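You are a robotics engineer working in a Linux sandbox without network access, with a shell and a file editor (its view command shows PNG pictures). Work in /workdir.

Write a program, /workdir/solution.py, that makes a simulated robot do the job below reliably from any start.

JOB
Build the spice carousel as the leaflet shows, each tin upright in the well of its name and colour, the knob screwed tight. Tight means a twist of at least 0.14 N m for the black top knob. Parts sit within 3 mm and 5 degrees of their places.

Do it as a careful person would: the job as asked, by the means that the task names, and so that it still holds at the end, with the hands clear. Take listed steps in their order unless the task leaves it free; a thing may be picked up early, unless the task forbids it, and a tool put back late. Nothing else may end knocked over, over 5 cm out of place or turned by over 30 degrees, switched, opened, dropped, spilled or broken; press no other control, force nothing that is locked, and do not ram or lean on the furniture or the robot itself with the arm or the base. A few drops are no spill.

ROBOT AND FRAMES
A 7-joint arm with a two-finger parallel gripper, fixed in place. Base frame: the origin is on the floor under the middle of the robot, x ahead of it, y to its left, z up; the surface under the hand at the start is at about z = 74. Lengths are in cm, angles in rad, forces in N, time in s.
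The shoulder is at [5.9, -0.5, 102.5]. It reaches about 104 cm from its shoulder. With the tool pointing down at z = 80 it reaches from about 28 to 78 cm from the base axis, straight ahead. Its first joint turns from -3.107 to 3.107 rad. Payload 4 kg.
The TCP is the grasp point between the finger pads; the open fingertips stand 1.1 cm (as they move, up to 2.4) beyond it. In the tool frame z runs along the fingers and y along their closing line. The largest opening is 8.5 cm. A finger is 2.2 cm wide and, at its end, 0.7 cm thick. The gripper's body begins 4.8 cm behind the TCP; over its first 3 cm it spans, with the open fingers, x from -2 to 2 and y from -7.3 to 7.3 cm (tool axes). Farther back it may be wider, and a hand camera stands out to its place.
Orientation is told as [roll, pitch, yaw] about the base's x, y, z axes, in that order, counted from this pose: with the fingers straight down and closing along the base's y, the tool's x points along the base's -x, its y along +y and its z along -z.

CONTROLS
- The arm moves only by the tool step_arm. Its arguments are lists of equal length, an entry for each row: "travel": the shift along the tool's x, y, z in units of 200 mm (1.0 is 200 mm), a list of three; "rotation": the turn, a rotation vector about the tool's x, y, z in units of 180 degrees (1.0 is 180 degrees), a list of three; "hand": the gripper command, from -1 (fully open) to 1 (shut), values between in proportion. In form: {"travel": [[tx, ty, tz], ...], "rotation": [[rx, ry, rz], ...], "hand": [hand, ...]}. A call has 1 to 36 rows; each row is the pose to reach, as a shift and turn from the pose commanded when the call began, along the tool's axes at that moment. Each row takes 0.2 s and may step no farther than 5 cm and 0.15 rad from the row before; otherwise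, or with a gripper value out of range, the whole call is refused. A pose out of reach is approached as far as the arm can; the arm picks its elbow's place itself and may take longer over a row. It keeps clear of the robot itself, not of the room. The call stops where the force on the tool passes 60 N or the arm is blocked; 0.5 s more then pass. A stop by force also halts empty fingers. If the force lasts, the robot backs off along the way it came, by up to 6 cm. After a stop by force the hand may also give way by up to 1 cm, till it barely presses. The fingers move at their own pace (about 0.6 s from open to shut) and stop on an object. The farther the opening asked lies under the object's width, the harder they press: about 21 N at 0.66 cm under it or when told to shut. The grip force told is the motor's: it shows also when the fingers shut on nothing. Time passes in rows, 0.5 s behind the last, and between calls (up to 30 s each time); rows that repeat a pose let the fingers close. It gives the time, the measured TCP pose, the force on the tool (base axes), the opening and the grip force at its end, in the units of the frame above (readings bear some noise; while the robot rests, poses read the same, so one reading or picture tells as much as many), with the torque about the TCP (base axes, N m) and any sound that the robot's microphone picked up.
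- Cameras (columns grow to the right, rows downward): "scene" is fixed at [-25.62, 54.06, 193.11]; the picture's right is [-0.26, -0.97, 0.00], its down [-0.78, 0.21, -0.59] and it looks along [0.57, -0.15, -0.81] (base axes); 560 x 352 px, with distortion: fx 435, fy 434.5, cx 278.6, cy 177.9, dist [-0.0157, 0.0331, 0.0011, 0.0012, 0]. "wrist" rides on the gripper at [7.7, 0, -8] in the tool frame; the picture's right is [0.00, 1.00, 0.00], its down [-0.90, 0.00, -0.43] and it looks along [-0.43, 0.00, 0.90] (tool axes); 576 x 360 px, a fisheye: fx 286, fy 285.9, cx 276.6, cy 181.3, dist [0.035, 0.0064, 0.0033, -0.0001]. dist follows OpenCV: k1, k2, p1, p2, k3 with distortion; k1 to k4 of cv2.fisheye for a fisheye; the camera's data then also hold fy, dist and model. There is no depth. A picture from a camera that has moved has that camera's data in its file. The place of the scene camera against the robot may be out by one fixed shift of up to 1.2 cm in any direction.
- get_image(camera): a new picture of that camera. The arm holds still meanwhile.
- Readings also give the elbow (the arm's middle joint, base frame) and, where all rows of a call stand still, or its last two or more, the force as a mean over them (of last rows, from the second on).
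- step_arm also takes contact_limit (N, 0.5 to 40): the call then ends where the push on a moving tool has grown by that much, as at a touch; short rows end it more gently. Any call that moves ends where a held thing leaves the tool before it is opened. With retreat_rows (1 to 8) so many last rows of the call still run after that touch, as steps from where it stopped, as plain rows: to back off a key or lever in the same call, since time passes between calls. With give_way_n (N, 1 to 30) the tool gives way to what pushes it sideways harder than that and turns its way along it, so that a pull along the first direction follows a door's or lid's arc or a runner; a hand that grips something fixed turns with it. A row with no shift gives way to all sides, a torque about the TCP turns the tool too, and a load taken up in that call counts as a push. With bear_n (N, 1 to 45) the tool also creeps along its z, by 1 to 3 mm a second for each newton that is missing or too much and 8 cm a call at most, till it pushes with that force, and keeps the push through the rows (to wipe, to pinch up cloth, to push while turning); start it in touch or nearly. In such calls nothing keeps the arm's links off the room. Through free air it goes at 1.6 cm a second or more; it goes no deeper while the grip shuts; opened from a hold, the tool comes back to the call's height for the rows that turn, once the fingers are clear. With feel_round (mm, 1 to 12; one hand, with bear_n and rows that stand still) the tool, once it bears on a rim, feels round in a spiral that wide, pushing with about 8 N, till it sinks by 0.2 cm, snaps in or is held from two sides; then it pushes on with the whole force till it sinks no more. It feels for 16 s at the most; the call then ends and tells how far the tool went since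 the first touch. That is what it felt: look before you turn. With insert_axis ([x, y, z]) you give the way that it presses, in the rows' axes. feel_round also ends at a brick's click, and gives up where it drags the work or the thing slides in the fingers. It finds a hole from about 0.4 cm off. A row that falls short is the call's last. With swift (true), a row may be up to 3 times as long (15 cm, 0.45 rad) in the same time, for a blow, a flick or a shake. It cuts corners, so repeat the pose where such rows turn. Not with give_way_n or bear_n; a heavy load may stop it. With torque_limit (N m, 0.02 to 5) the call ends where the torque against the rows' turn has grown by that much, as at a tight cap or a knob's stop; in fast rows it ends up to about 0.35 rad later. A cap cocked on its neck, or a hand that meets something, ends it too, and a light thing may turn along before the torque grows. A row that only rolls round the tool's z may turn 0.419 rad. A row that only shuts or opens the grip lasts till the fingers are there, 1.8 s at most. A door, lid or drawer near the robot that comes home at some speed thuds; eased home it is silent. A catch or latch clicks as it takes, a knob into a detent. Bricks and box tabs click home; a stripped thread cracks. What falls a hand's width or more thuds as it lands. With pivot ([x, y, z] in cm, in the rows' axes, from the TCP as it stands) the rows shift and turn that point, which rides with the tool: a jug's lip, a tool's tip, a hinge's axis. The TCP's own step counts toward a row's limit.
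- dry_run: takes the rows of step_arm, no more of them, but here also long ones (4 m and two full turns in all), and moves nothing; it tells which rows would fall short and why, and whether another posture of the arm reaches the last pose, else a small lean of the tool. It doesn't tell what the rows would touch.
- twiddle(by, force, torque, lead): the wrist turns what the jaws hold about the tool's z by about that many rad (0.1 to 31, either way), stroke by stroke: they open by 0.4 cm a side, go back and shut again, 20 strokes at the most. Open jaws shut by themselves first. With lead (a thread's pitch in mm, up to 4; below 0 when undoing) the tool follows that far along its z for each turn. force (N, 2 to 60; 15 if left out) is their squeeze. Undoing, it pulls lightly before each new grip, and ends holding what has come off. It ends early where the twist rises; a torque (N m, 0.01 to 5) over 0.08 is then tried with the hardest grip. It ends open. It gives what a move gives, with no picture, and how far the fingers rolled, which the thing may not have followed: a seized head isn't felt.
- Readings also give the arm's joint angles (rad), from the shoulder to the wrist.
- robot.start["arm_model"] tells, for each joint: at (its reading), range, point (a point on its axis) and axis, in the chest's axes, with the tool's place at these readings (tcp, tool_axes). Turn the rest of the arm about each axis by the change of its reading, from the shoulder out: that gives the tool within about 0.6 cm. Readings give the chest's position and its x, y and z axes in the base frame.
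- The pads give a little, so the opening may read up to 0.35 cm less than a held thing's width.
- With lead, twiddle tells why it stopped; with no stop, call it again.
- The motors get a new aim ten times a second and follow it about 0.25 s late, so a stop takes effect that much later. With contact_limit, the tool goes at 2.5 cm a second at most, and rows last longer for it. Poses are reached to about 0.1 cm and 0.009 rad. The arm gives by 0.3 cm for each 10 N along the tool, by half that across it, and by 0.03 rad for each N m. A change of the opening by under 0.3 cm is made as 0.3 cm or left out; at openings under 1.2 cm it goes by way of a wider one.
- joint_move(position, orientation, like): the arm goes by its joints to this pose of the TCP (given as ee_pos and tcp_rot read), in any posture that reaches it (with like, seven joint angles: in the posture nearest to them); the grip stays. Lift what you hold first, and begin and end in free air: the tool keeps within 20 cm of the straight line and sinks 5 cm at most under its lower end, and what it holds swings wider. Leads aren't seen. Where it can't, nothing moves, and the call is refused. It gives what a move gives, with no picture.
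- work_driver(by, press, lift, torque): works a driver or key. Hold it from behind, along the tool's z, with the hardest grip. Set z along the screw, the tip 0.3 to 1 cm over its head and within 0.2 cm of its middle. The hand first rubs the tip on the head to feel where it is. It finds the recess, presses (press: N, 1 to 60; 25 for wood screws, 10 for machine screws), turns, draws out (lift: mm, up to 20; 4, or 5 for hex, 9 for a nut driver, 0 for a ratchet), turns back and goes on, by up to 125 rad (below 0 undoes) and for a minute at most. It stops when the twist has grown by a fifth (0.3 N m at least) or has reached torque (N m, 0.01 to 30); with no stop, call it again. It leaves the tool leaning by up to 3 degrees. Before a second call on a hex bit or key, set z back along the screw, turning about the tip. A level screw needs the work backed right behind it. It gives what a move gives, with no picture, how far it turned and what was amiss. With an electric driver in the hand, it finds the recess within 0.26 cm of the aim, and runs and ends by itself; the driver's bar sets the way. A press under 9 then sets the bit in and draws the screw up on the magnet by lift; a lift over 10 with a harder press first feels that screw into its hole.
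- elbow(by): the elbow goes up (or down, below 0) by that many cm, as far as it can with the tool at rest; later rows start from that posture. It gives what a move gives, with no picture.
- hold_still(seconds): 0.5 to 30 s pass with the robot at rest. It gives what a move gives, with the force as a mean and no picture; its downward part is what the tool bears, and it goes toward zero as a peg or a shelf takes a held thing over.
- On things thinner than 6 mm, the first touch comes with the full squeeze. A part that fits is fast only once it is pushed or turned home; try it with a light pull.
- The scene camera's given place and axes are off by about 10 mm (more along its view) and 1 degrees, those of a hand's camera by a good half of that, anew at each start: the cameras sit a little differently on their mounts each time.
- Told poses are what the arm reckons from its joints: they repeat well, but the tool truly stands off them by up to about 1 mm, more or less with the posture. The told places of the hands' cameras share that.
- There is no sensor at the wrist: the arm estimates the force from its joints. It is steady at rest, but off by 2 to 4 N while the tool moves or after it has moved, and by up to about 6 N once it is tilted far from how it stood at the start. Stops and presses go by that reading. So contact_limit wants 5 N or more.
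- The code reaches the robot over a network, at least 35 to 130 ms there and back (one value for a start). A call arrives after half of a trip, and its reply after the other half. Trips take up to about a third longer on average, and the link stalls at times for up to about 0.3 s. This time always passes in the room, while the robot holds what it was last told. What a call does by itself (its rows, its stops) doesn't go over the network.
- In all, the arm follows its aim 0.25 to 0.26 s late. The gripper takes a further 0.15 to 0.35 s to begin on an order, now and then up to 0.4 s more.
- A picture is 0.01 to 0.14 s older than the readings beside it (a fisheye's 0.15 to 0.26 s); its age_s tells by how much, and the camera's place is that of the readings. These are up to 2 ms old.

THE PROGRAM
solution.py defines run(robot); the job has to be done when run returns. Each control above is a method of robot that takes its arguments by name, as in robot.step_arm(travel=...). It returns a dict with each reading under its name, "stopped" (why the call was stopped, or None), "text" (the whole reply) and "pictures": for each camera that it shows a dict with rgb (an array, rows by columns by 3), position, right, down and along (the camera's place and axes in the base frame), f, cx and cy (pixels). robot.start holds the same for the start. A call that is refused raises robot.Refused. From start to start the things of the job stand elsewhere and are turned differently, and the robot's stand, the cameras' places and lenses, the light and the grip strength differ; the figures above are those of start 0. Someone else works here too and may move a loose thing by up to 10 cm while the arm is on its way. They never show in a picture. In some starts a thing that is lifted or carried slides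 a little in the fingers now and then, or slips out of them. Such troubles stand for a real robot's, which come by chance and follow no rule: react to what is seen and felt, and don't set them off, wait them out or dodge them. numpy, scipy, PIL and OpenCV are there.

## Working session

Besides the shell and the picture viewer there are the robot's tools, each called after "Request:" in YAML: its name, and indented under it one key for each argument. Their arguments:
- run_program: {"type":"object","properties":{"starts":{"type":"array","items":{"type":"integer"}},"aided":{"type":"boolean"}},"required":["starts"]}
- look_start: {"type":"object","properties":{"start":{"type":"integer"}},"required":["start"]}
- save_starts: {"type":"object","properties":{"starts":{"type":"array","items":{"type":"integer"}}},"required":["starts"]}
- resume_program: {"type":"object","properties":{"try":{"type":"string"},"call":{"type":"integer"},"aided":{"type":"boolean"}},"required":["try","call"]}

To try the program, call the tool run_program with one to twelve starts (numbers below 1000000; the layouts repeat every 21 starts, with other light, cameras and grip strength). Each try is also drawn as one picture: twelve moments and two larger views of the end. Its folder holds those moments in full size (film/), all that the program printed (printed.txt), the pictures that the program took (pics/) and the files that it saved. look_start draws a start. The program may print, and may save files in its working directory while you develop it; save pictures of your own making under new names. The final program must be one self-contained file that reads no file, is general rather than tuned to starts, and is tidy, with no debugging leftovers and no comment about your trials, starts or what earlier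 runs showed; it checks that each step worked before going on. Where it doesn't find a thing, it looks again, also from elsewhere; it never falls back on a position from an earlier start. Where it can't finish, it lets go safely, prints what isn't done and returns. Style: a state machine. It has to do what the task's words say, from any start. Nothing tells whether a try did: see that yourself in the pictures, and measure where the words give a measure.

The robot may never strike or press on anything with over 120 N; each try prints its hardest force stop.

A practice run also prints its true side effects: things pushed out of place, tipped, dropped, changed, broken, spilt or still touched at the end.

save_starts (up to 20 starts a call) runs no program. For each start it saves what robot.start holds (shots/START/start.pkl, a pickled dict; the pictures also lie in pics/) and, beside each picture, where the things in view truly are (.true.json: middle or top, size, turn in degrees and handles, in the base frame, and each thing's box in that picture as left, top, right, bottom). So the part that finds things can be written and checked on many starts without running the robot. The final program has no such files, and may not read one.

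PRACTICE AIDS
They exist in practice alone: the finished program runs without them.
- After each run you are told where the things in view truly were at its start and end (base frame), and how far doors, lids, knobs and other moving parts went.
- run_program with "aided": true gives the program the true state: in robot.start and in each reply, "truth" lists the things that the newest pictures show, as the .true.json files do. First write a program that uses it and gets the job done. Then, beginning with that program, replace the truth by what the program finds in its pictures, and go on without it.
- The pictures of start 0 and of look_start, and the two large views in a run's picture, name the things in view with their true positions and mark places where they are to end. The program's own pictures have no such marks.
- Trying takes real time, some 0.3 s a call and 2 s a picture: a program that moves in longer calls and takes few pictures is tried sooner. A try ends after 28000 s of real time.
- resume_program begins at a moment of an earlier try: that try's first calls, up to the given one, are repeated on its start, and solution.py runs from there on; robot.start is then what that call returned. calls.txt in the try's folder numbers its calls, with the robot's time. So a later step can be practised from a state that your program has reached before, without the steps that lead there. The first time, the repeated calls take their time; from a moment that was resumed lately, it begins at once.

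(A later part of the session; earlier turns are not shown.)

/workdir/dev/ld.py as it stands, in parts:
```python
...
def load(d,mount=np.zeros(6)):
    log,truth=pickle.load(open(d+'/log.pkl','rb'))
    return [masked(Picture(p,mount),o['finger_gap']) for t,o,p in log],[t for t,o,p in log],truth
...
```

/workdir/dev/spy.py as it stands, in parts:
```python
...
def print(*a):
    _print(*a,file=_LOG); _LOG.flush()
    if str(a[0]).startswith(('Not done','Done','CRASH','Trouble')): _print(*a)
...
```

```bash
cd /workdir; cat src/e_bench.py
```

```text
# ---------------------------------------------------------------- what stands where

BENCH_REACH = 66.0      # how far from the foot parts are looked for


def cylinder(radius, height):
    """Points all over the top and the side of a cylinder that stands on the origin."""
    rings = ([(radius, z) for z in np.linspace(0, height, int(height / 1.5) + 2)]
             + [(r, height) for r in np.arange(radius - 1.2, 0, -1.2)])
    return np.vstack([z * UP + r * heading(np.linspace(0, 2 * np.pi, int(8 + 8 * r)))
                      for r, z in rings])


@dataclass(eq=False)
class Part:
    name: str
    place: np.ndarray = None    # the middle of its base; None while that is not known
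    axes: np.ndarray = field(default_factory=lambda: np.eye(3))     # z runs from base to top
    fitted: bool = False

    @classmethod
    def lying(cls, name, x, y, angle):
        """The part on its side on the bench, with its middle at x and y and its top toward angle."""
        shape = SHAPES[KINDS[name]]
        return cls(name, np.array([x, y, TABLE + shape.radius]) - shape.height / 2 * heading(angle),
                   about_z(angle) @ about_y(np.pi / 2))

    @classmethod
    def upended(cls, name, x, y, z=TABLE):
        return cls(name, np.array([x, y, z + SHAPES[KINDS[name]].height]), about_y(np.pi))

    @property
    def kind(self):
        return KINDS[self.name]

    @property
    def shape(self):
        return SHAPES[self.kind]

    @property
    def width(self):
        return PLATE_RADIUS if self.kind == "turntable" else self.shape.radius

    @property
    def spin(self):
        return bearing(self.axes[:, 0])

    @property
    def upright(self):
        return self.axes[2, 2] > 0.99

    @property
    def middle(self):
        return self.place + self.axes[:, 2] * self.shape.height / 2

    @property
    def lowest(self):
        axis = self.axes[:, 2]
        return self.middle[2] - self.width * np.hypot(*axis[:2]) - self.shape.height * abs(axis[2]) / 2

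    def put(self, like):
        self.place, self.axes = like.place, like.axes

    def moved(self, shift):
        """A copy, shifted by x and y and turned about the vertical through its middle."""
        turn = about_z(shift[2])
        place = self.middle + at_height(shift, 0) + turn @ (self.place - self.middle)
        return replace(self, place=place, axes=turn @ self.axes)

    def outline(self):
        return part_outline(self.kind, self.place, self.axes)

    def bodies(self, margin=0.0):
        """Points on the cylinders that make up the part."""
        sizes = [(self.shape.radius, self.shape.height)]
        sizes += [(PLATE_RADIUS, PLATE_HEIGHT)] * (self.kind == "turntable")
        return [self.place + cylinder(radius + margin, height) @ self.axes.T for radius, height in sizes]

    def distance(self, points):
        """How far points lie outside the cylinder that holds the whole part."""
        local = (points - self.middle) @ self.axes
        return np.hypot(np.maximum(np.hypot(local[..., 0], local[..., 1]) - self.width, 0),
                        np.maximum(np.abs(local[..., 2]) - self.shape.height / 2, 0))


@dataclass
class Sighting:
    part: Part
    sureness: float
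    tint: np.ndarray

    def suits(self, name):
        """Over 0 if this may well be the part of that name. Brightness tells little of a sheen."""
        matt = self.part.upright and self.part.kind != "sleeve"
        return self.sureness - 0.3 - max(tint_gap(self.tint, name, 0.6 if matt else 0.3), 0.1)


def settle(pictures, part):
    """The part, moved a little so that it most resembles the pictures, and how well it does."""
    shift, cost = descend(lambda trial: -resemblance(pictures, part.moved(trial)),
                          np.zeros(3), (0.3, 0.3, 0.1))
    return part.moved(shift), -cost


class Bench:
    """All that is known of the parts and of what is in the hand's way."""

    def __init__(self):
        self.parts = {name: Part(name) for name in KINDS}
        self.foot = None
        self.leaflet = None     # the middle of its lower edge, and its direction along the bench
        self.plan = None        # a grid on the bench, laid when the first survey is done
        self.margins = None     # for each cell: how far it is to the bench's edge or a strange thing
        self.refuted = []       # parts in poses that a close look did not bear out

    def known(self, without=None):
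        """The parts whose places are known, but for the one of this name."""
        return [part for part in self.parts.values() if part.place is not None and part.name != without]

    def pending(self):
        """The parts that the leaflet's first unfinished step still lacks."""
        steps = ([self.parts[name] for name in step if not self.parts[name].fitted] for step in STEPS)
        return next((parts for parts in steps if parts), [])

    def locate_leaflet(self, pictures, along):
        pose = find_leaflet(pictures, self.foot, along)
        if pose is None:
            raise Trouble("the leaflet is not in sight")
        self.leaflet = fit_leaflet(pictures, pose)

    def map_out(self, pictures):
        """Notes where the bench is bare but for the kit: only there can a part turn up or be put."""
        plan = self.plan = Plan(self.foot, BENCH_REACH + 6, 0.5)
        bare = ndimage.maximum_filter(bare_wood(pictures, plan, self.foot), 3) > 0.25
        bare |= np.linalg.norm(plan.at(TABLE) - self.foot, axis=2) < FOOT_RADIUS + 2
        for part in self.known():
            bare |= part.distance(plan.at(part.middle[2])) < 2
        self.margins = plan.pitch * ndimage.distance_transform_edt(bare)

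    def bodies(self, without=None):
        return [self.foot + cylinder(FOOT_RADIUS + 0.1, FOOT_TOP - TABLE),
                *(body for part in self.known(without) for body in part.bodies())]

    def solid(self, without=None):
        """Points on everything that the hand has to keep clear of."""
        post = self.foot + cylinder(POST_RADIUS, POST_TOP - TABLE)
        face = leaflet_face(self.leaflet, np.linspace(-0.5, 0.5, 30)[:, None], np.linspace(0, 1, 20))
        sides = leaflet_face(self.leaflet, [[-0.503], [0.503]], np.linspace(0, 1, 60)).reshape(-1, 3)
        below = [sides[::3] - share * (sides[::3, 2:] - TABLE) * UP for share in np.linspace(0.1, 1, 10)]
        return np.vstack([face.reshape(-1, 3), sides, *below, post, *self.bodies(without)])

    def free_radius(self, xy, without=None):
        """How far it is from a place to the nearest thing, or to the wall behind the leaflet."""
        gaps = [part.distance(at_height(xy, part.middle[2])) for part in self.known(without)]
        u, v, _ = (at_height(xy, 0) - at_height(self.leaflet, 0)) @ about_z(self.leaflet[2])
        return min(apart(xy, self.foot) - FOOT_RADIUS, *gaps, LEAFLET_SIZE[1] + 4 - v,
                   np.hypot(max(abs(u) - LEAFLET_SIZE[0] / 2, 0), min(v, 0)))

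    # ---- the carousel

    def goal(self, part):
        """The part as it is to end."""
        place = at_height(self.foot, SEATS.get(part.name, 0))
        for name, spices in WELLS.items():
            if part.name in spices:
                wells = well_centres(*self.foot[:2], self.parts[name].spin, SEATS[name] + WELL_FLOOR)
                place = wells[spices.index(part.name)]
        return replace(part, place=place, axes=np.eye(3), fitted=True)

    def top_tier(self):
        """The uppermost turntable on the post, if any, and the tins that stand in it."""
        table = next((self.parts[name] for name in ("dark", "pale") if self.parts[name].fitted), None)
        return table, [self.parts[name] for name in (WELLS[table.name] if table else ())
                       if self.parts[name].fitted]

    def carousel_pose(self):
        """The place of the post, and the spin of the top tier."""
        table, _ = self.top_tier()
        return np.array([*self.foot[:2], table.spin if table else 0.0])

    def move_carousel(self, pose):
        self.foot = at_height(pose, TABLE)
        table, _ = self.top_tier()
        if table:
            table.axes = about_z(pose[2])
        for part in self.parts.values():
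            if part.fitted:
                part.place = self.goal(part).place

    def fit_carousel(self, pictures):
        """Fits the carousel's pose to the edges of the foot, or of the top tier and its tins."""
        table, tins = self.top_tier()
        pose = self.carousel_pose()
        if table is None:
            return best_fit(pictures, foot_outline, starts_round(pose, 0.5))

        def outline(trial):
            wells = dict(zip(WELLS[table.name], well_centres(*trial, table.place[2] + WELL_FLOOR)))
            return (turntable_outline(trial, table.place[2])
                    + [part_outline("tin", wells[tin.name])[0] for tin in tins])

        fitted = [body for part in self.known() if part.fitted and part.place[2] > table.place[2]
                  for body in part.bodies(0.2)]
        pictures = [picture.without(fitted) for picture in pictures]
        fit = best_fit(pictures, outline, [pose, pose + 0.1 * UP, pose - 0.1 * UP])
        return fit if fit.share > 0.5 else best_fit(pictures, outline, starts_round(fit.pose, 0.5))

    # ---- finding things again

    def find_turntable(self, pictures, name, near, within):
        """The pose of this turntable, with its base at the height of near, or None."""
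        views = steepest(pictures, near, 3)
        for pose in find_well_patterns(views[0], near, within, near[2], self.parts[name].fitted):
            gap, spin = match_wells(views, pose, name, near[2])
            if gap < 0.4:
                return np.array([*pose[:2], spin])
        return None

    def find_carousel(self, pictures):
        """The carousel's pose by its top tier or its foot: about where it stood, or else anywhere."""
        table, _ = self.top_tier()
        for near, within in [(self.foot, 13)] + [(picture.place, 20) for picture in pictures]:
            if table:
                pose = self.find_turntable(pictures, table.name, at_height(near, table.place[2]), within)
            else:
                pose = next((xy for picture in steepest(pictures, at_height(near, TABLE), 3)
                             for xy, _ in find_feet(picture, near, within)), None)
            if pose is not None:
                return pose
        raise Trouble("the carousel is not in sight")

    def locate_carousel(self, pictures):
        """Finds the carousel, and notes any tin that is gone from the top tier."""
        self.move_carousel(self.find_carousel(pictures))
        self.move_carousel(self.fit_carousel(steepest(pictures, self.foot, 3)).pose)
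        for tin in self.top_tier()[1]:
            lid, floor = (max([0] + [score for _, score in round_edges(pictures, tin.place + z * UP, 2, 0.6)])
                          for z in (tin.shape.height, 0.5))
            print("  well", tin.name, round(lid, 2), round(floor, 2))  # DEV
            if floor > lid + 0.15:
                tin.place, tin.fitted = None, False

    def locate_turntable(self, pictures, table):
        """Finds a turntable that is not known to be fitted: on the bench, or on the post after all."""
        places = [] if table.place is None else [(at_height(table.place, TABLE), 13)]
        places += [(self.goal(table).place, 1)] if table in self.pending() else []
        places += [(at_height(picture.place, TABLE), 20) for picture in pictures]
        table.place = None
        for near, within in places:
            pose = self.find_turntable(pictures, table.name, near, within)
            if pose is not None and (near[2] > TABLE or apart(pose, self.foot) > FOOT_RADIUS):
                table.place, table.axes = at_height(pose, near[2]), about_z(pose[2])
                table.fitted = bool(near[2] > TABLE)
                return

    def floors(self, part):
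        """Level places besides the bench on which a dropped part may stand: middle and radius."""
        top, _ = self.top_tier()
        tables = [table for table in self.known() if table.kind == "turntable" and not table.fitted]
        floors = [] if top else [(at_height(self.foot, FOOT_TOP), FOOT_RADIUS)]
        for table in tables + ([top] if top else []):
            floors.append((table.place + PLATE_HEIGHT * UP, PLATE_RADIUS))
            floors += [(well, 0.9) for well in well_centres(*table.place[:2], table.spin,
                                                            table.place[2] + WELL_FLOOR)]
        return floors + ([(self.goal(part).place, 0.8)] if part in self.pending() else [])

    def standing(self, pictures, part, floor, within):
        """Sightings of parts like this one that stand on a floor."""
        shape = part.shape
        radius, height, _ = shape.edges[0]
        return [Sighting(Part(part.name, at_height(xy, floor[2])), roundness,
                         face_tint(pictures, at_height(xy, floor[2] + shape.height), shape.face))
                for xy, roundness in round_edges(pictures, floor + height * UP, radius, within)[:40]]

    def refutations(self, part):
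        """How often such a part was looked at in vain in about this pose."""
        return sum(old.kind == part.kind and np.linalg.norm(old.middle - part.middle) < 1.5
                   and old.axes[:, 2] @ part.axes[:, 2] > 0.8 for old in self.refuted)

    def attitude(self, pictures, part, xy, angle, standing):
        """The likeliest way in which a part rests at a place on the bench, and its resemblance."""
        turns = np.arange(0, 2 * np.pi, np.pi if part.shape.height > 4 else np.pi / 4)
        trials = [Part.lying(part.name, *(xy + shift * heading(angle)[:2]), angle + turn)
                  for turn in turns for shift in (-0.5, 0.5)]
        trials += [seen.part for seen in standing if apart(seen.part.place, xy) < 3]
        trials += [Part.upended(part.name, *xy)] if part.kind == "knob" else []
        return max((settle(pictures, trial) for trial in trials),
                   key=lambda settled: settled[1] - 0.1 * self.refutations(settled[0]))

    def fallen(self, pictures, parts, standing):
        """Sightings of parts like these that have fallen over, where no standing one fits better."""
        sightings, part, shape = [], parts[0], parts[0].shape
        for xy, _, angle in lying_shapes(pictures, part.kind, self.foot + shape.radius * UP, BENCH_REACH):
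            views = steepest(pictures, at_height(xy, TABLE), 3)
            colour = face_tint(views, at_height(xy, TABLE + 1.8 * shape.radius), shape.face)
            if (min(tint_gap(colour, other.name, 0.3) for other in parts) > 0.7
                    or not self.vacant(Part(part.name, at_height(xy, TABLE)))):
                continue
            seen, likeness = self.attitude(views, part, xy, angle, standing)
            plain = at_height(seen.place + seen.axes[:, 2], 2 * seen.middle[2] - TABLE)
            sightings.append(Sighting(seen, likeness - 0.15, face_tint(views, plain, (0.1, 0.6))))
            if len(sightings) == 30:
                break
        return [sighting for sighting in sightings if not sighting.part.upright]

    def vacant(self, part):
        """Whether no known thing takes up the room that this part would need."""
        if self.plan and not self.margins[self.plan.cell(part.middle[:2])]:
            return False
        if part.lowest < TABLE + 0.3:
            return self.free_radius(part.middle) > part.shape.radius - 0.5
        return all(other.distance(part.middle) > part.shape.radius - 0.5 for other in self.known()
                   if other.kind != "turntable" and other.middle[2] > part.lowest)

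    def assign(self, parts, sightings):
        """Gives each of these parts of one kind the sighting that suits it best, if any does."""
        costs = np.zeros((len(parts), len(sightings) + len(parts)))
        for column, sighting in enumerate(sightings):
            trust = 0.5 ** self.refutations(sighting.part)
            costs[:, column] = [-trust * sighting.suits(part.name) for part in parts]
        for part, column in zip(parts, linear_sum_assignment(costs)[1]):
            part.put(sightings[column].part if column < len(sightings) else Part(part.name))

    def search(self, pictures, parts):
        """Seeks lost parts of one kind all over the bench. Once the work has begun, they may also
        have fallen over or have come down on other parts."""
        part, views = parts[0], [picture.without(self.bodies()) for picture in pictures]
        sightings = self.standing(views, part, self.foot, BENCH_REACH)
        if self.plan:
            fallen = self.fallen(views, parts, sightings) if part.kind in PROFILES else []
            sightings = fallen + [seen for seen in sightings if all(
                apart(seen.part.middle, other.part.middle) > 1.5 for other in fallen)]
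            sightings += [seen for floor in self.floors(part) for seen in self.standing(views, part, *floor)]
        self.assign(parts, [sighting for sighting in sightings if self.vacant(sighting.part)])
        for tin in parts if self.plan and part.kind == "tin" else ():
            if tin.place is not None and tin.upright and not lettered(views, tin.place + tin.shape.height * UP):
                tin.put(Part.upended(tin.name, *tin.place))

    def locate(self, pictures, doubts):
        """Finds the small loose parts: where they stood, or else wherever they may be."""
        loose = [part for part in self.parts.values() if not part.fitted and part.kind != "turntable"]
        for part in loose:
            if part.place is not None:
                troubled = part.lowest < TABLE + 0.3 and any(apart(part.place, at) < 2 for at in doubts)
                stays = part.upright and not troubled
                self.assign([part], self.standing(pictures, part, part.place, 1.0) if stays else [])
        for kind in SHAPES:
            lost = [part for part in loose if part.kind == kind and part.place is None]
            if lost:
                self.search(pictures, lost)
        for part in self.pending():
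            if part.place is not None and part.kind != "knob":
                part.fitted = bool(np.linalg.norm(part.place - self.goal(part).place) < 0.5)
```

```bash
cd /workdir; cat dev/brief.py; cat dev/moves.py; for r in 296 297 303; do grep -n -B8 -A3 "did not come to rest" runs/036_start$r/log.txt | cut -c1-220; echo ----; done
```

```text
"""brief.py RUN... : the troubles of runs with their context, and the weakest checks"""
import sys,re,glob
for run in sys.argv[1:]:
    L=open(f'/workdir/runs/{run}/log.txt').read().split('\n')
    st=''; out=[]; weak=[]
    for l in L:
        if l.startswith('=='): st=l[3:]
        if l.startswith(('Trouble','CRASH','Not done')): out.append('   '+st[:52]+' -> '+l.strip().replace('; the commanded pose is now the measured one','')[:130])
        if l.startswith('  felt') and float(l.split()[1])>.3: out.append('   '+st[:52]+l)
        if l.startswith('  survey') and '[]' not in l[:12]: out.append('   '+l[:200])
        m=re.match(r'  (sight|hold|carousel).*\[(.*)\] (\d+) (\d+)',l)
        if m and int(m[4])>=40 and 0.2<int(m[3])/int(m[4])<0.47: weak.append(st.split(' after ')[1].split()[0]+' '+l.strip()[:22].split('[')[0]+f'{m[3]}/{m[4]}')
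        if m and m[1]=='hold':
            v=[float(x) for x in m[2].split()]
            if abs(v[1])>0.4 or abs(v[2])>0.15: weak.append(st.split(' after ')[1].split()[0]+l[1:])
    print(run,[l for l in L if l.startswith('Done in')],'ferries',sum('== set_down' in l for l in L),[l.strip() for l in L if 'knob left' in l or l.startswith('  caught')])
    for o in out: print(o)
    if weak: print('   weak:','; '.join(weak))
"""moves.py RUN name: when the thing's true pose changed"""
import pickle,sys,numpy as np
M=pickle.load(open(f'/workdir/runs/{sys.argv[1]}/meta.pkl','rb')); last=None
for n,T in M['truths']:
    for t in T:
        if sys.argv[2] in t['name']:
            v=np.array([*t['centre'],t['yaw']/10,t['tilt']/10])
            if last is None or abs(v-last).max()>float((sys.argv[3:] or [.15])[0]):
                k=max(k for k in M['states'] if k<n); print(n,M['states'][k][1],t['centre'],t['yaw'],t['tilt']); last=v
48-  hold first ring [ 0.04 -0.    0.  ] 46 77
49-  carousel [0.13 0.01 0.  ] 55 63
50-== aim after #56 ('first ring', -35, '') 213s
51-== thread after #57 ('first ring', -35, '') 214s
52-   #58 step_arm {'contact_limit': 6} t131 [54.3  37.79 96.3 ] F [1.5 0.1 2.5] gap 3.89 stopped in row 11: TOUCH
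53-   #59 step_arm {'bear_n': 8, 'feel_round': 5} t140 [54.45 37.73 88.27] F [ 0.6 -0.3  0.8] gap 3.89 mean force: [0.72, -0.15, 1.64] | the tool went since the first touch: [0.14, -0.02, -7.99]
54-   #60 step_arm {'contact_limit': 9} t142 [54.4  37.78 83.66] F [ 0.5  0.3 -1.4] gap 3.89 stopped in row 10: TOUCH
55-  seated 4.47
56:Trouble in thread: the first ring did not come to rest on its seat.
57-== recover after #60 ('first ring', -35, '') 225s
58-== carry after #62 ('first ring', -35, '') 228s
59-   #63 joint_move  t148 [54.19 37.8  99.27] F [0.2 0.1 0.7] gap 3.89 
----
81-  hold pale [0.01 0.21 0.12] 98 241
82-  carousel [0. 0. 0.] 0 0
83-== aim after #84 ('pale', 50, '') 229s
84-== thread after #85 ('pale', 50, '') 231s
85-   #86 step_arm {'contact_limit': 6} t189 [42.22 20.19 97.79] F [-4.7  0.7 -4.1] gap 2.4 stopped in row 12: TOUCH
86-   #87 step_arm {'bear_n': 8, 'feel_round': 5} t201 [42.13 20.19 89.74] F [-8.7  1.8 -2.9] gap 2.4 mean force: [-7.64, 1.75, -1.96]
87-   #88 step_arm {'contact_limit': 9} t204 [42.14 20.19 86.88] F [-6.2  0.7 -3. ] gap 2.4 stopped in row 7: TOUCH
88-  seated 5.1
89:Trouble in thread: the pale did not come to rest on its seat.
90-== recover after #88 ('pale', 50, '') 250s
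91-== carry after #90 ('pale', 50, '') 255s
92-   #91 joint_move  t208 [ 42.27  20.13 100.83] F [-4.9  1.9 -4.2] gap 2.4 
----
288-   #255 picture
289-  hold sleeve [ 0.06  0.04 -0.  ] 53 72
290-  carousel [-0.01 -0.01 -0.01] 112 144
291-== aim after #255 ('sleeve', 30, '') 514s
292-== thread after #256 ('sleeve', 30, '') 515s
293-   #257 step_arm {'contact_limit': 6} t464 [54.66 31.59 98.86] F [-0.7 -2.4 -2.4] gap 2.36 
294-   #258 step_arm {'contact_limit': 9} t466 [54.54 31.54 94.35] F [-0.1 -4.9 -1.2] gap 2.36 stopped in row 9: TOUCH
295-  seated 7.22
296:Trouble in thread: the sleeve did not come to rest on its seat.
297-== recover after #258 ('sleeve', 30, '') 523s
298-== carry after #260 ('sleeve', 30, '') 529s
299-   #261 joint_move  t470 [ 54.6   31.61 102.64] F [ 0.2 -2.8 -1.1] gap 2.36 
----
```

```bash
cd /workdir; cat src/c_pic.py
```

```text
# ---------------------------------------------------------------- pictures


def hand_boxes(opening):
    """The hand as boxes in tool axes, mirrored in y: lower and upper corners."""
    inner, tip = opening / 2, fingertip(opening)
    return np.array([
        [[-1.1, inner, tip - 3.8], [1.1, inner + 0.75, tip]],               # pad
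        [[-0.8, inner, tip - 3.8], [0.8, inner + 1.3, tip - 0.8]],          # finger
        [[-1.9, max(inner - 1, 1.2), -4.8], [1.9, inner + 1.5, tip - 3.8]],  # inner link
        [[-1.4, inner, -6.0], [1.4, inner + 3.4, tip - 4.5]],               # outer link, in steps
        [[-1.4, inner, -6.0], [1.4, 4.8 + 0.6 * inner, -4.2]],
        [[-1.4, 0, -9.0], [1.4, 6.2 + 0.22 * inner, -5.8]],
        [[-2.0, 0, -10.3], [2.0, 4.2, -4.8]],                               # palm
        [[-3.0, 0, -10.3], [3.0, 3.3, -8.3]],
        [[-5.3, 0, -12.2], [-2.9, 1.6, -8.3]],                              # block on the back
        [[3.5, 0, -13.0], [7.0, 0.9, -10.0]],                               # bracket
        [[6.3, 0, -11.8], [9.4, 1.3, -8.3]],                                # camera
        [[3.0, 0, -18.0], [7.7, 4.8, -13.7]],                               # housing on the wrist
    ])


class Picture:
    """A picture of the wrist camera. mount corrects the camera's told place and axes."""

    def __init__(self, data, mount):
        self.rgb = cv2.GaussianBlur(data["rgb"].astype(np.float32), (0, 0), 0.6)
        self.focal = np.array([data["f"], data["fy"]])
        self.middle = np.array([data["cx"], data["cy"]])
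        self.distortion = np.array(data["dist"], float)
        self.told_place = np.array(data["position"], float)
        self.told_axes = Rotation.from_matrix(
            np.array([data["right"], data["down"], data["along"]]).T).as_matrix()
        self.remount(mount)
        rows, columns = np.indices(self.rgb.shape[:2])
        in_lens = np.hypot(columns - self.middle[0], rows - self.middle[1]) < 315
        self.veil = np.where(in_lens, 0, np.inf).astype(np.float32)    # what lies lower is hidden

    def remount(self, mount):
        self.place = self.told_place + self.told_axes @ mount[:3]
        self.axes = self.told_axes @ Rotation.from_rotvec(mount[3:]).as_matrix()

    def hide(self, points):
        """Leaves out of account what lies behind a convex body, but not its own top."""
        hull = cv2.convexHull(self.pixels(points).astype(np.int32))
        shadow = cv2.fillConvexPoly(np.zeros_like(self.veil), hull, points[:, 2].max() - 0.6)
        self.veil = np.maximum(self.veil, shadow)

    def without(self, bodies):
        """A copy in which these bodies hide what is behind them as well."""
        other = copy(self)
        for points in bodies:
            other.hide(points)
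        return other

    def hide_fingers(self, opening):
        s, c = np.sin(CAMERA_TILT), np.cos(CAMERA_TILT)
        tool = self.told_axes @ np.array([[0, -c, -s], [1, 0, 0], [0, -s, c]]).T
        tcp = self.told_place - tool @ CAMERA_PLACE
        shares = np.indices((4, 4, 4)).reshape(3, -1).T / 3
        for low, high in hand_boxes(opening)[:7]:
            for side in (1, -1):
                points = (low - 0.1 + (high - low + 0.2) * shares) * [1, side, 1]
                self.hide(tcp + points @ tool.T)

    def pixels(self, points):
        local = (points - self.place) @ self.axes
        off_axis = np.hypot(local[..., 0], local[..., 1]) + 1e-9
        angle = np.arctan2(off_axis, local[..., 2])
        bent = angle * np.polyval(np.append(self.distortion[::-1], 1), np.minimum(angle, 1.6) ** 2)
        return local[..., :2] * (bent / off_axis)[..., None] * self.focal + self.middle

    def sample(self, pixels, heights):
        """The colours at a 2-D array of pixels, and whether what is so high is in sight there."""
        pixels = pixels.astype(np.float32)
        rgb = cv2.remap(self.rgb, pixels, None, cv2.INTER_CUBIC, borderMode=cv2.BORDER_REPLICATE)
        veil = cv2.remap(self.veil, pixels, None, cv2.INTER_NEAREST, borderValue=np.inf)
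        return np.maximum(rgb, 0), heights > veil

    def colours(self, points):
        return self.sample(self.pixels(points), points[..., 2])

    def contrast(self, points):
        """How much the colour changes (up to 1) across the outline of a convex body, summed over
        what shows of it; and the length of that, in pixels."""
        corners = cv2.convexHull(self.pixels(points).astype(np.float32))[:, 0]
        sides = np.roll(corners, -1, axis=0) - corners
        lengths = np.hypot(*sides.T)
        line = corners + np.linspace(0.05, 0.95, 10)[:, None, None] * sides
        across = sides[:, ::-1] * [1, -1] / lengths[:, None]
        (inner, seen), (outer, _) = (self.sample(line + side * across, points[:, 2].mean())
                                     for side in (-1, 1))
        change = np.linalg.norm(np.log((inner + 25) / (outer + 25)), axis=2)
        return np.sum(change / (change + 0.1) * seen * lengths) / 10, np.sum(seen * lengths) / 10

    def pixel_size(self, point):
        """What a pixel spans at a point; close by, the chamfers of the parts set the limit instead."""
        return max(np.linalg.norm(point - self.place) / self.focal[0], 0.06)

    def edge_rays(self, circle, span):
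        """Rays, in the camera's axes, through the strongest edge within span of a circle.
        Also gives the number of places at which an edge was due."""
        turns = np.linspace(0, 2 * np.pi, int(24 + 12 * circle.radius), endpoint=False)
        outward, sight = heading(turns) @ circle.axes.T, self.place - circle.centre
        over = sight @ circle.axes[:, 2]
        outward = outward[circle.side * (outward @ sight - circle.radius) / over > -0.02]
        if len(outward) < 4:
            return np.zeros((0, 3)), 0
        step = self.pixel_size(circle.centre) / 2
        count = int(span / step) + 3
        radii = circle.radius + step * np.arange(-count, count + 1)
        rgb, seen = self.colours(circle.centre + outward[:, None] * radii[None, :, None])
        slope = np.linalg.norm(rgb[:, 2:] - rgb[:, :-2], axis=2)
        peak = slope[:, 1:-1].argmax(1) + 1
        before, top, after = (slope[np.arange(len(peak)), peak + k] for k in (-1, 0, 1))
        found = seen.all(1) & (top > 5) & (top > before) & (top > after)
        shift = 0.5 * (after - before) / np.maximum(2 * top - before - after, 1e-6)
        points = circle.centre + outward * (radii[peak + 1] + shift * step)[:, None]
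        return (points[found] - self.place) @ self.axes, int(seen.all(1).sum())

    def misses(self, rays, circle):
        """By how many pixels the rays pass outside the circle."""
        rays, eye = rays @ self.axes.T @ circle.axes, (self.place - circle.centre) @ circle.axes
        off = eye[:2] - rays[:, :2] * (eye[2] / rays[:, 2:])
        return (np.hypot(*off.T) - circle.radius) / self.pixel_size(circle.centre)


@dataclass
class Circle:
    centre: np.ndarray
    radius: float
    side: int
    axes: np.ndarray = field(default_factory=lambda: np.eye(3))


def well_centres(x, y, spin, z):
    return np.array([x, y, z]) + WELL_CIRCLE * heading(spin - np.arange(6) * np.pi / 3)


def foot_outline(pose):
    return [Circle(at_height(pose, FOOT_TOP), FOOT_RADIUS, FAR_SIDE)]


def part_outline(kind, base, axes=np.eye(3)):
    """The edges of a part. A turntable's first well lies along the first of the axes."""
    def circle(radius, height, side, offset=np.zeros(3)):
        return Circle(base + axes @ (offset + height * UP), radius, side, axes)

    wells = well_centres(0, 0, 0, 0) if kind == "turntable" else ()
    return ([circle(*edge) for edge in SHAPES[kind].edges]
            + [circle(WELL_RADIUS, PLATE_HEIGHT, NEAR_SIDE, well) for well in wells]
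            + [circle(WELL_RADIUS - 0.06, WELL_FLOOR, FAR_SIDE, well) for well in wells])


def turntable_outline(pose, base=TABLE):
    return part_outline("turntable", at_height(pose, base), about_z(pose[2]))


@dataclass
class Fit:
    pose: np.ndarray
    agreeing: int       # edges found on the outline
    due: int            # edges that should have shown

    @property
    def share(self):
        return self.agreeing / max(self.due, 15)


def fit_outline(pictures, outline, start, spans=(0.35, 0.15), firmness=1.0):
    """Moves outline(pose) onto the edges in the pictures; firmness holds it to the start."""
    fit = Fit(np.array(start, float), 0, 0)
    for span in spans:
        edges = [(picture, k, *picture.edge_rays(circle, span))
                 for picture in pictures for k, circle in enumerate(outline(fit.pose))]
        due = sum(edge[3] for edge in edges)
        if sum(len(edge[2]) for edge in edges) < 8:
            return Fit(np.array(start, float), 0, due)

        def misses(trial):
            circles = outline(trial)
            return np.concatenate([(trial - start) * firmness] + [
                picture.misses(rays, circles[k]) for picture, k, rays, _ in edges if len(rays)])

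        best = least_squares(misses, fit.pose, loss="cauchy", f_scale=0.6, max_nfev=25)
        fit = Fit(best.x, int(np.sum(np.abs(best.fun[len(start):]) < 1)), due)
    return fit


def best_fit(pictures, outline, starts, **options):
    """The best fit from several starts; the first of them is given a slight lead."""
    fits = [fit_outline(pictures, outline, np.array(start, float), **options) for start in starts]
    return max(fits, key=lambda fit: fit.share + 0.06 * (fit is fits[0]))


def descend(cost, start, steps):
    """The values near a start at which a cost is least, and that cost."""
    simplex = np.vstack([np.zeros(len(steps)), np.diag(steps)]) + start
    best = minimize(cost, start, method="Nelder-Mead",
                    options={"initial_simplex": simplex, "xatol": 0.02, "fatol": 0.01})
    return best.x, best.fun


def starts_round(pose, slack):
    """A pose of x, y and a turn, and four others beside it."""
    return [pose, *(pose + slack * heading(np.arange(4) * np.pi / 2))]


def steepness(picture, point):
    sight = picture.place - point
    return sight[..., 2] / np.linalg.norm(sight, axis=-1)


def steepest(pictures, point, count):
    return sorted(pictures, key=lambda picture: -steepness(picture, point))[:count]


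class Plan:
    """A level grid round a point, onto which pictures are laid."""

    def __init__(self, centre, half, pitch):
        self.pitch = pitch
        ticks = pitch * np.arange(-int(half / pitch), int(half / pitch) + 1)
        self.xy = np.stack(np.meshgrid(centre[0] + ticks, centre[1] + ticks, indexing="ij"), -1)

    def at(self, z):
        return np.dstack([self.xy, np.full(self.xy.shape[:2], z)])

    def lay(self, picture, z):
        return picture.colours(self.at(z))

    def grain(self, pictures, z):
        """The edges at a height, as cosine and sine of twice their direction, each up to 1.
        It is a mean over the pictures, in which steep views count most."""
        total, weights = np.zeros((2, *self.xy.shape[:2]), np.float32), 1e-5
        for picture in pictures:
            rgb, seen = self.lay(picture, z)
            rgb = cv2.GaussianBlur(np.log(rgb + 25), (0, 0), 0.8)
            dx, dy = np.gradient(rgb, axis=(0, 1))
            energy = (dx * dx + dy * dy).sum(2) + 0.025 ** 2
            weight = seen * steepness(picture, self.at(z)) ** 12
            total += weight / energy * [(dy * dy - dx * dx).sum(2), -2 * (dx * dy).sum(2)]
            weights += weight
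        return total / weights

    def likeness(self, grain, corners):
        """For each cell: how well the edges follow a closed line with these corners round it."""
        sides = np.roll(corners, -1, axis=0) - corners
        lengths, twice = np.hypot(*sides.T), 2 * bearing(sides.T)
        points = corners + np.linspace(0, 1, 50)[:, None, None] * sides
        size = int(np.abs(corners).max() / self.pitch) + 3
        ticks = self.pitch * (np.arange(-size, size + 2) - 0.5)
        score = 0
        for image, wave in zip(grain, (np.cos(twice), np.sin(twice))):
            weights = np.tile(wave * lengths / lengths.sum() / 50, 50)
            kernel = np.histogram2d(*points.reshape(-1, 2).T, ticks, weights=weights)[0]
            score += cv2.filter2D(image, -1, cv2.GaussianBlur(kernel, (0, 0), 0.65),
                                  borderType=cv2.BORDER_CONSTANT)
        return score

    def roundness(self, pictures, z, radius):
        circle = radius * heading(np.linspace(0, 2 * np.pi, 72, endpoint=False))[:, :2]
        return self.likeness(self.grain(pictures, z), circle)

    def cell(self, xy):
        return tuple(np.round((xy - self.xy[0, 0]) / self.pitch).astype(int))

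    def peaks(self, score, least, spacing):
        """Local maxima of a score, the best first, as (xy, score)."""
        highest = ndimage.maximum_filter(score, 2 * int(spacing / self.pitch) + 1)
        cells = np.argwhere((score == highest) & (score > least))
        return sorted(((self.xy[i, j], float(score[i, j])) for i, j in cells), key=lambda p: -p[1])
```

```bash
cd /workdir; cat src/d_find.py
```

```text
# ---------------------------------------------------------------- finding things


def patch(picture, centre, inner, outer):
    """The median colour of a level ring-shaped patch, or None if much of it is hidden."""
    outward = heading(np.linspace(0, 2 * np.pi, 24, endpoint=False))
    rgb, seen = picture.colours(centre + outward * np.linspace(inner, outer, 4)[:, None, None])
    return np.median(rgb[seen], axis=0) if seen.mean() > 0.6 else None


def tint(rgb):
    """Red and blue against green, and brightness, all as logarithms."""
    red, green, blue = np.moveaxis(np.log(rgb + 12), -1, 0)
    return np.stack([red - green, blue - green, (red + green + blue) / 3], -1)


def find_feet(picture, near, within):
    """Discs with the size and the colour of the marble foot, the best first: (xy, roundness)."""
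    plan = Plan(near, within + 10, 0.2)
    discs = plan.peaks(plan.roundness([picture], FOOT_TOP, FOOT_RADIUS + 0.15), 0.62, 4)
    return [(xy, roundness) for xy, roundness in discs if apart(xy, near) < within and tint_gap(
        face_tint([picture], at_height(xy, FOOT_TOP), (2, 7), (9, 16)), "foot") < 0.25]


def find_well_patterns(picture, near, within, base=TABLE, filled=False):
    """Poses, the best first, at which six wells and a rim show. The spin is open to 60 degrees."""
    plan = Plan(near, within + 10, 0.15)
    heights = (1.2, WELL_FLOOR + SHAPES["tin"].height) if filled else (1.2,)
    wells = np.max([plan.roundness([picture], base + z, WELL_RADIUS) for z in heights], axis=0)
    wells = ndimage.maximum_filter(wells, 2)
    rim = plan.roundness([picture], base + PLATE_HEIGHT, PLATE_RADIUS)
    spins = np.radians(np.arange(0, 60, 2))
    scores = np.array([sum(np.roll(wells, -np.round(step[:2] / plan.pitch).astype(int), (0, 1))
                           for step in well_centres(0, 0, spin, 0)) for spin in spins])
    best = spins[scores.argmax(0)]
    return [np.append(xy, best[plan.cell(xy)])
            for xy, _ in plan.peaks((scores.max(0) + 2 * rim) / 8, 0.3, 8) if apart(xy, near) < within]


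def calibrate(pictures, foot, mount):
    """From views of different yaw and a guess at the camera's mount, fits that mount, the foot's
    place, four small corrections of radii and the poses of the two turntables."""
    def outlines(values):
        circles = foot_outline(values[6:8])
        for pose in values[12:].reshape(-1, 3):
            circles += turntable_outline(pose)
        for k, circle in enumerate(circles):
            group = 8 if k == 0 else 9 if circle.radius > 8 else 10 if circle.side == NEAR_SIDE else 11
            circle.radius += 0.12 * np.tanh(values[group])
        return circles

    def remount(values):
        for picture in pictures:
            picture.remount(values[:6])
        return np.append((values[:6] - mount) / [1, 1, 1, 0.02, 0.02, 0.02], 2 * values[8:12])

    pictures[-1].remount(mount)
    turntables = find_well_patterns(pictures[-1], foot, 40)[:2]
    fit = Fit(np.concatenate([mount, foot, np.zeros(4), *turntables]), 0, 0)
    if len(turntables) < 2:
        return fit
    remount(fit.pose)
    landmarks = []
    for picture in pictures:
        sightings = [(6, FOOT_TOP, xy) for xy, _ in find_feet(picture, foot, 8)[:1]]
        for k, pose in enumerate(turntables):
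            sightings += [(12 + 3 * k, TABLE + PLATE_HEIGHT, found)
                          for found in find_well_patterns(picture, pose, 7)[:1]]
        landmarks += [(picture, k, z, picture.pixels(at_height(xy, z))) for k, z, xy in sightings]

    def landmark_misses(trial):
        return np.concatenate([remount(trial), (trial - fit.pose) * 0.01] + [
            picture.pixels(at_height(trial[k:], z)) - pixel for picture, k, z, pixel in landmarks])

    def edge_misses(trial):
        prior, circles = remount(trial), outlines(trial)
        return np.concatenate([prior] + [
            picture.misses(rays, circles[k]) for picture, k, rays, _ in edges if len(rays)])

    fit.pose = least_squares(landmark_misses, fit.pose, loss="soft_l1").x
    for span in (0.45, 0.25, 0.15):
        remount(fit.pose)
        edges = [(picture, k, *picture.edge_rays(circle, span))
                 for picture in pictures for k, circle in enumerate(outlines(fit.pose))]
        best = least_squares(edge_misses, fit.pose, loss="cauchy", f_scale=0.6, x_scale="jac",
                             max_nfev=12)
        fit = Fit(best.x, int(np.sum(np.abs(best.fun[10:]) < 1)), sum(edge[3] for edge in edges))
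    return fit


def bench_tint(picture, xy, inner=3.5, outer=9.0):
    """The tint of the wood round a place, or None if too little of it shows."""
    outward = heading(np.linspace(0, 2 * np.pi, 32, endpoint=False))
    rgb, seen = picture.colours(at_height(xy, TABLE)
                                + outward * np.linspace(inner, outer, 8)[:, None, None])
    tints = tint(rgb[seen])
    wood = tints[(np.abs(tints[:, 0] - 0.33) < 0.28) & (np.abs(tints[:, 1] + 0.5) < 0.4)]
    return np.median(wood, axis=0) if len(wood) > 20 else None


def face_tint(pictures, centre, face, bench=(3.5, 9.0)):
    """The tint of a level face against the bench, from the steep view with the least glare."""
    seen = []
    for picture in steepest(pictures, centre, 6):
        colour, wood = patch(picture, centre, *face), bench_tint(picture, centre, *bench)
        if colour is not None and wood is not None and (not seen or steepness(picture, centre) > 0.85):
            seen.append((colour.sum(), tint(colour) - wood))
    return min(seen[:3], key=lambda view: view[0])[1] if seen else np.full(3, 9.0)


def tint_gap(seen, name, brightness=0.6):
    return float(np.linalg.norm((seen - TINTS[name]) * [1, 1, brightness]))


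def well_gaps(pictures, pose, name, base=TABLE):
    """How ill the wells' colours suit this turntable, with each of them taken for its first.
    A well shows its colour on its floor or on the lid of its tin."""
    tints = [[face_tint(pictures, centre + z * UP, (0.6, 1.3), (9, 16)) for z in (0, 5.5)]
             for centre in well_centres(*pose, base + WELL_FLOOR)]
    gaps = np.array([[min(1, *(tint_gap(seen, spice, 0.2) for seen in well)) for spice in WELLS[name]]
                     for well in tints])
    return np.array([np.trace(np.roll(gaps, -first, axis=0)) / 6 for first in range(6)])


def match_wells(pictures, pose, name, base=TABLE):
    """How ill the colours suit this turntable at best, and its spin counted to its first well."""
    gaps = well_gaps(pictures, pose, name, base)
    return gaps.min(), wrap(pose[2] - gaps.argmin() * np.pi / 3)


def round_edges(pictures, centre, radius, within):
    """Places round a point, at its height, where the views agree on a circle: (xy, roundness)."""
    plan = Plan(centre, within + radius + 1, 0.125)
    peaks = plan.peaks(plan.roundness(pictures, centre[2], radius), 0.35, 1.5)
    return [peak for peak in peaks if apart(peak[0], centre) < within]


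def lying_shapes(pictures, kind, centre, within):
    """Places round a point, at its height, where the views agree on the outline of a part that
    lies on its side: (xy, likeness, the direction from its base to its top)."""
    half = np.array(PROFILES[kind]) - [SHAPES[kind].height / 2, 0]
    corners = np.vstack([half, half[::-1] * [1, -1]])
    plan = Plan(centre, within + 4, 0.2)
    grain = plan.grain(pictures, centre[2])
    angles = np.radians(np.arange(0, 360, 6))
    scores = np.array([plan.likeness(grain, corners @ about_z(a)[:2, :2].T) for a in angles])
    best = angles[scores.argmax(0)]
    return [(xy, score, best[plan.cell(xy)]) for xy, score in plan.peaks(scores.max(0), 0.28, 1.5)
            if apart(xy, centre) < within]


def flank(picture, part, heights):
    """The tints on the side of a part that faces the camera, by height and round it."""
    axis = part.axes[:, 2]
    facing = np.cross(axis, np.cross(picture.place - part.middle, axis))
    outward = Rotation.from_rotvec(np.outer(np.linspace(-0.9, 0.9, 9), axis)).apply(facing)
    return tint(picture.colours(part.place + np.reshape(heights, (-1, 1, 1)) * axis
                                + part.shape.radius * outward / np.linalg.norm(facing))[0])


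def resemblance(pictures, part):
    """How well the pictures show a part just so: its outline and what tells its ends apart."""
    outward = heading(np.linspace(0, 2 * np.pi, 24, endpoint=False))
    points = part.place + np.vstack([z * UP + r * outward for z, r in PROFILES[part.kind]]) @ part.axes.T
    contrast, length = np.sum([picture.contrast(points) for picture in pictures], axis=0)
    marks = []
    for picture in pictures:
        if part.kind == "tin":      # the seam of the lid is narrow, and the lower third is plain
            levels = np.median(flank(picture, part, (4.05, 4.42, 4.8, 0.6, 1.0, 1.4)), axis=1)
            seam, plain = np.linalg.norm(np.diff(levels.reshape(2, 3, 3), 2, axis=1), axis=(1, 2))
            marks.append((seam - plain) / (seam + plain + 0.2))
        elif part.kind == "collar":     # its sheen runs along it
            shade = flank(picture, part, (0.4, 1.0, 1.6))[..., 2]
            along, around = shade.std(0).mean(), shade.std(1).mean()
            marks.append((around - along) / (around + along + 0.05))
    return contrast / max(length, 100) + (0.2 * (np.mean(marks) - 0.5) if marks else 0)


def lettered(pictures, lid):
    """Whether the top of a tin shows its name, as its lid does and its bottom does not."""
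    plan = Plan(lid, 1.0, 0.1)
    views = [plan.lay(picture, lid[2]) for picture in steepest(pictures, lid, 3)]
    ranges = [np.ptp(tint(rgb), axis=(0, 1)).max() for rgb, seen in views if seen.all()]
    print("  lettered", np.round(ranges, 2))  # DEV
    return max(ranges, default=1) > 0.15


def bare_wood(pictures, plan, foot):
    """For each cell of a plan: in what share of the steep views it has the colour of the bench."""
    total, weights = np.zeros(plan.xy.shape[:2], np.float32), 1e-3
    for picture in pictures:
        rgb, seen = plan.lay(picture, TABLE)
        wood = bench_tint(picture, foot, 9, 25)
        if wood is not None:
            weight = seen * steepness(picture, plan.at(TABLE)) ** 6
            total += weight * (np.linalg.norm((tint(rgb) - wood)[..., :2], axis=2) < 0.18)
            weights += weight
    return total / weights


def leaflet_face(pose, across, rise):
    """Points on the leaflet. Across runs from -0.5 to 0.5 along its lower edge, rise from 0 to 1."""
    shares = np.stack(np.broadcast_arrays(across, rise, rise), -1)
    return at_height(pose, TABLE) + shares * LEAFLET_SIZE @ about_z(pose[2]).T


def find_leaflet(pictures, foot, along):
    """The middle and direction of the leaflet's lower edge, with wood before it and none behind."""
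    plan = Plan(foot, 70, 0.5)
    wood = bare_wood(pictures, plan, foot)
    offsets = Plan((0, 0), LEAFLET_SIZE[0] / 2 + 6, plan.pitch).xy
    best, pose = 0.3, None
    for angle in along + np.radians(np.arange(-40, 41, 2)):
        u, v = np.moveaxis(offsets @ about_z(angle)[:2, :2], -1, 0)
        beside = np.abs(u) - LEAFLET_SIZE[0] / 2
        behind, before = np.abs(v - 1.5) < 1.2, np.abs(v + 1.5) < 1.2
        sheet, front, ends = behind & (beside < 0), before & (beside < 0), behind & (np.abs(beside - 3) < 2)
        kernel = 0.7 * front / front.sum() + 0.3 * ends / ends.sum() - sheet / sheet.sum()
        score = cv2.filter2D(wood, -1, kernel, borderType=cv2.BORDER_CONSTANT)
        u, v = np.moveaxis((plan.xy - foot[:2]) @ about_z(angle)[:2, :2], -1, 0)
        score[(np.abs(u) > 30) | (v < 8) | (v > 50)] = 0
        cell = np.unravel_index(score.argmax(), score.shape)
        if score[cell] > best:
            best, pose = score[cell], np.append(plan.xy[cell], angle)
    print("  leaflet", best, pose)  # DEV
    return pose


def fit_leaflet(pictures, start):
    """Moves the leaflet's lower edge and its sides onto the change from paper to wood."""
    line = np.linspace(0.02, 0.98, 40)
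    band = np.linspace(0.1, 1.0, 6)[:, None] / LEAFLET_SIZE[0]

    def rim(pose, out):
        front = leaflet_face(pose, line - 0.5, -np.minimum(out, 0))
        front -= np.maximum(out, 0)[..., None] * LEAFLET_SIZE[0] * heading(pose[2] + np.pi / 2)
        return np.hstack([front, *(leaflet_face(pose, side * (0.5 + out), 0.3 * line[::2]) for side in (1, -1))])

    def mismatch(pose):
        points, total = np.vstack([rim(pose, band), rim(pose, -band)]), 0.0
        for picture in pictures:
            rgb, seen = picture.colours(points)
            warmth = np.clip(tint(rgb) @ [1, -1, 0], 0, 0.8) * seen.all(0) * steepness(picture, points[0]) ** 4
            total += warmth[6:].sum() - warmth[:6].sum()
        return total

    return descend(mismatch, start, (0.4, 0.4, 0.02))[0]
```

```bash
cd /workdir; python3 dev/brief.py 036_start299 036_start294 | cut -c1-260; cat dev/st.py; grep -n "REFUSED" runs/036_start294/log.txt | cut -c1-260 | head -14
```

```text
036_start299 ['Done in 2005 s, 970 calls, fitted 19'] ferries 5 ['caught 0.72 0.72', 'knob left 0.04']
   carry after #149 ('nutmeg', 0, '') 355s -> Trouble in carry: stopped on the way: the held thing left the tool.
   grasp after #263 ('turmeric', 0, '') 532s -> Trouble in grasp: stopped in lifting: stopped in row 6: the held thing left the tool.
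   choose after #352  696s -> Trouble in choose: the turmeric is out of sight or out of reach.
   choose after #393  767s -> Trouble in choose: the turmeric is out of sight or out of reach.
   choose after #434  831s -> Trouble in choose: the turmeric is out of sight or out of reach.
   choose after #475  896s -> Trouble in choose: the turmeric is out of sight or out of reach.
   choose after #516  953s -> Trouble in choose: the turmeric is out of sight or out of reach.
   grasp after #764 ('garlic', 0, '') 1390s -> Trouble in grasp: stopped in lifting: stopped in row 6: the held thing left the tool.
   weak: #52 hold first ring 34/80; #105 hold caraway [ 0.1  -0.45  0.  ] 38 48
036_start294 ['Done in 1550 s, 721 calls, fitted 19'] ferries 5 ['caught 0.69 0.69', 'knob left 0.04']
   grasp after #153 ('nutmeg', 0, '') 333s -> Trouble in grasp: stopped in lifting: stopped in row 7: the held thing left the tool.
   grasp after #292 ('cardamom', 0, 'ferry') 560s -> Trouble in grasp: stopped in lifting: stopped in row 5: the held thing left the tool.
   weak: #599 carousel 104/241
exec(open('/workdir/dev/ld.py').read())
_src=open('/workdir/dev/spy.py').read(); exec(_src[_src.index('def _build'):_src.index('_RESUME=None')])
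class FakeRobot:
    class Refused(Exception): pass
def state(run,n):
    M=pickle.load(open(f'/workdir/runs/{run}/meta.pkl','rb')); d,name,cmd,n,model=M['states'][n]
    r=FakeRobot(); start=pickle.load(open('/workdir/shots/%d/start.pkl'%(int(run.split('start')[1])%21),'rb')); r.start=dict(start,**model)
    j=Job(r); j.step=None; j.__dict__.update(_build(d,j,{})); j.pilot=Pilot(j.arm,j.bench)
    ms=[m for m in M["meta"] if m["n"]<=n] or M["meta"][:1]; j.arm.note(ms[-1]['reading'])
    j.bench.__dict__.setdefault('refuted',[])
    if 'spread' in j.bench.__dict__:
        b=j.bench; P=[pic(m,j.mount) for m in metas(run) if m['state'] in('calibrate','survey')][:12]; b.locate_leaflet(P,b.along)
        first=_build(M['states'][min(k for k,s in M['states'].items() if s[1]=='reach')][0]['bench'],j,{}); first.map_out(P); b.plan,b.margins=first.plan,first.margins; del b.spread
    return j
def resurvey(run,n):
    """Runs the survey that began after call n on its pictures."""
    j=state(run,n); q=[pic(m) for m in metas(run) if m['n']>n and m['state']=='survey']
    j.look_down=lambda *a,**k:q.pop(0); t=time.time()
    try: j.survey()
    except Trouble as e: print(e)
    print('survey %.1fs'%(time.time()-t)); return j
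2:   #1 REFUSED joint_move it found no way there; nothing moved
3:   #1 REFUSED joint_move it found no way there; nothing moved
5:   #2 REFUSED joint_move it found no way there; nothing moved
7:   #3 REFUSED joint_move it found no way there; nothing moved
9:   #4 REFUSED joint_move it found no way there; nothing moved
10:   #4 REFUSED joint_move it found no way there; nothing moved
11:   #4 REFUSED joint_move it found no way there; nothing moved
13:   #5 REFUSED joint_move it found no way there; nothing moved
15:   #6 REFUSED joint_move it found no way there; nothing moved
16:   #6 REFUSED joint_move it found no way there; nothing moved
18:   #7 REFUSED joint_move it found no way there; nothing moved
389:   #371 REFUSED joint_move it found no way there; nothing moved
```

```bash
cd /workdir; head -30 runs/036_start294/log.txt | cut -c1-200; python3 - <<'E'
import pickle,numpy as np
s=pickle.load(open('/workdir/shots/0/start.pkl','rb'))
print(s['joint angles'],s['ee_pos'])
M=pickle.load(open('/workdir/runs/036_start294/meta.pkl','rb'))
for m in M['meta'][:2]: print(m['n'],m['reading']['joint angles'],m['reading']['ee_pos'])
E
grep -c REFUSED runs/03[016]*/log.txt | grep -v ":0"; cat runs/036_start294/calls.txt | head -24 | cut -c1-250
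```

```text
== find_foot after #0  0s
   #1 REFUSED joint_move it found no way there; nothing moved
   #1 REFUSED joint_move it found no way there; nothing moved
   #2 joint_move  t3 [  9.15  45.   112.19] F [ 0.1  1.1 -0.4] gap 8.51 
   #2 REFUSED joint_move it found no way there; nothing moved
   #3 joint_move  t5 [  9.08  44.43 113.16] F [ 1.1  2.  -1.9] gap 8.51 
   #3 REFUSED joint_move it found no way there; nothing moved
   #4 step_arm {'contact_limit': 10} t6 [  9.03  43.9  114.16] F [ 0.6  0.2 -2.1] gap 8.51 
   #4 REFUSED joint_move it found no way there; nothing moved
   #4 REFUSED joint_move it found no way there; nothing moved
   #4 REFUSED joint_move it found no way there; nothing moved
   #5 step_arm {'contact_limit': 10} t9 [  9.01  43.32 115.07] F [ 0.  -1.3 -1.9] gap 8.51 
   #5 REFUSED joint_move it found no way there; nothing moved
   #6 step_arm {'contact_limit': 10} t10 [  8.9   42.67 116.11] F [-0.4  0.8 -2.2] gap 8.51 
   #6 REFUSED joint_move it found no way there; nothing moved
   #6 REFUSED joint_move it found no way there; nothing moved
   #7 step_arm {'contact_limit': 10} t11 [  8.81  42.08 116.98] F [ 0.2 -1.5 -1.4] gap 8.51 
   #7 REFUSED joint_move it found no way there; nothing moved
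   #8 step_arm {'contact_limit': 10} t15 [  8.75  41.37 117.86] F [-0.4 -0.7 -0.3] gap 8.51 
   #10 picture
== calibrate after #10  10s
   #11 joint_move  t20 [ 40.96  40.62 117.26] F [-0.6  0.9 -0.4] gap 8.51 
   #12 joint_move  t24 [ 60.48  29.26 105.2 ] F [-2.9 -0.4  0.2] gap 8.51 
   #14 picture
   #15 joint_move  t38 [ 53.98  39.02 105.22] F [ 0.8 -1.  -1.9] gap 8.51 
   #17 picture
   #18 joint_move  t46 [ 53.11  31.4  103.83] F [0.  0.4 0. ] gap 8.51 
   #20 picture
calibrated 0.9 [ 0.27 -0.11  1.46  0.    0.    0.  ] [58.09 33.92  0.17  0.05  0.6   0.05]
  matches [0.08 0.65 0.58 0.12]
[-0.185, 0.579, -0.826, 1.372, 0.424, 1.368, 2.501] [52.56, 14.03, 101.0]
10 [0.201, 0.094, -1.4, 1.475, 0.122, 1.307, -0.093] [8.75, 41.37, 117.86]
14 [0.447, 0.915, -0.012, 0.405, -0.079, 1.887, 2.213] [60.47, 29.26, 105.24]
runs/030_start212/log.txt:1
runs/030_start214/log.txt:1
runs/030_start216/log.txt:2
runs/030_start221/log.txt:1
runs/031_start222/log.txt:2
runs/036_start294/log.txt:12
runs/036_start299/log.txt:1
1 1.2 s step_arm
2 3.2 s joint_move
3 4.7 s joint_move
4 6.5 s step_arm
5 8.7 s step_arm
6 10.0 s step_arm
7 11.4 s step_arm
8 14.6 s step_arm
9 15.3 s step_arm
10 15.4 s get_image
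11 20.0 s joint_move
12 24.0 s joint_move
13 24.8 s step_arm
14 24.9 s get_image
15 38.4 s joint_move
16 39.1 s step_arm
17 39.2 s get_image
18 46.3 s joint_move
19 47.1 s step_arm
20 47.2 s get_image
21 55.0 s joint_move
22 55.7 s step_arm
23 55.8 s get_image
24 57.8 s joint_move
```

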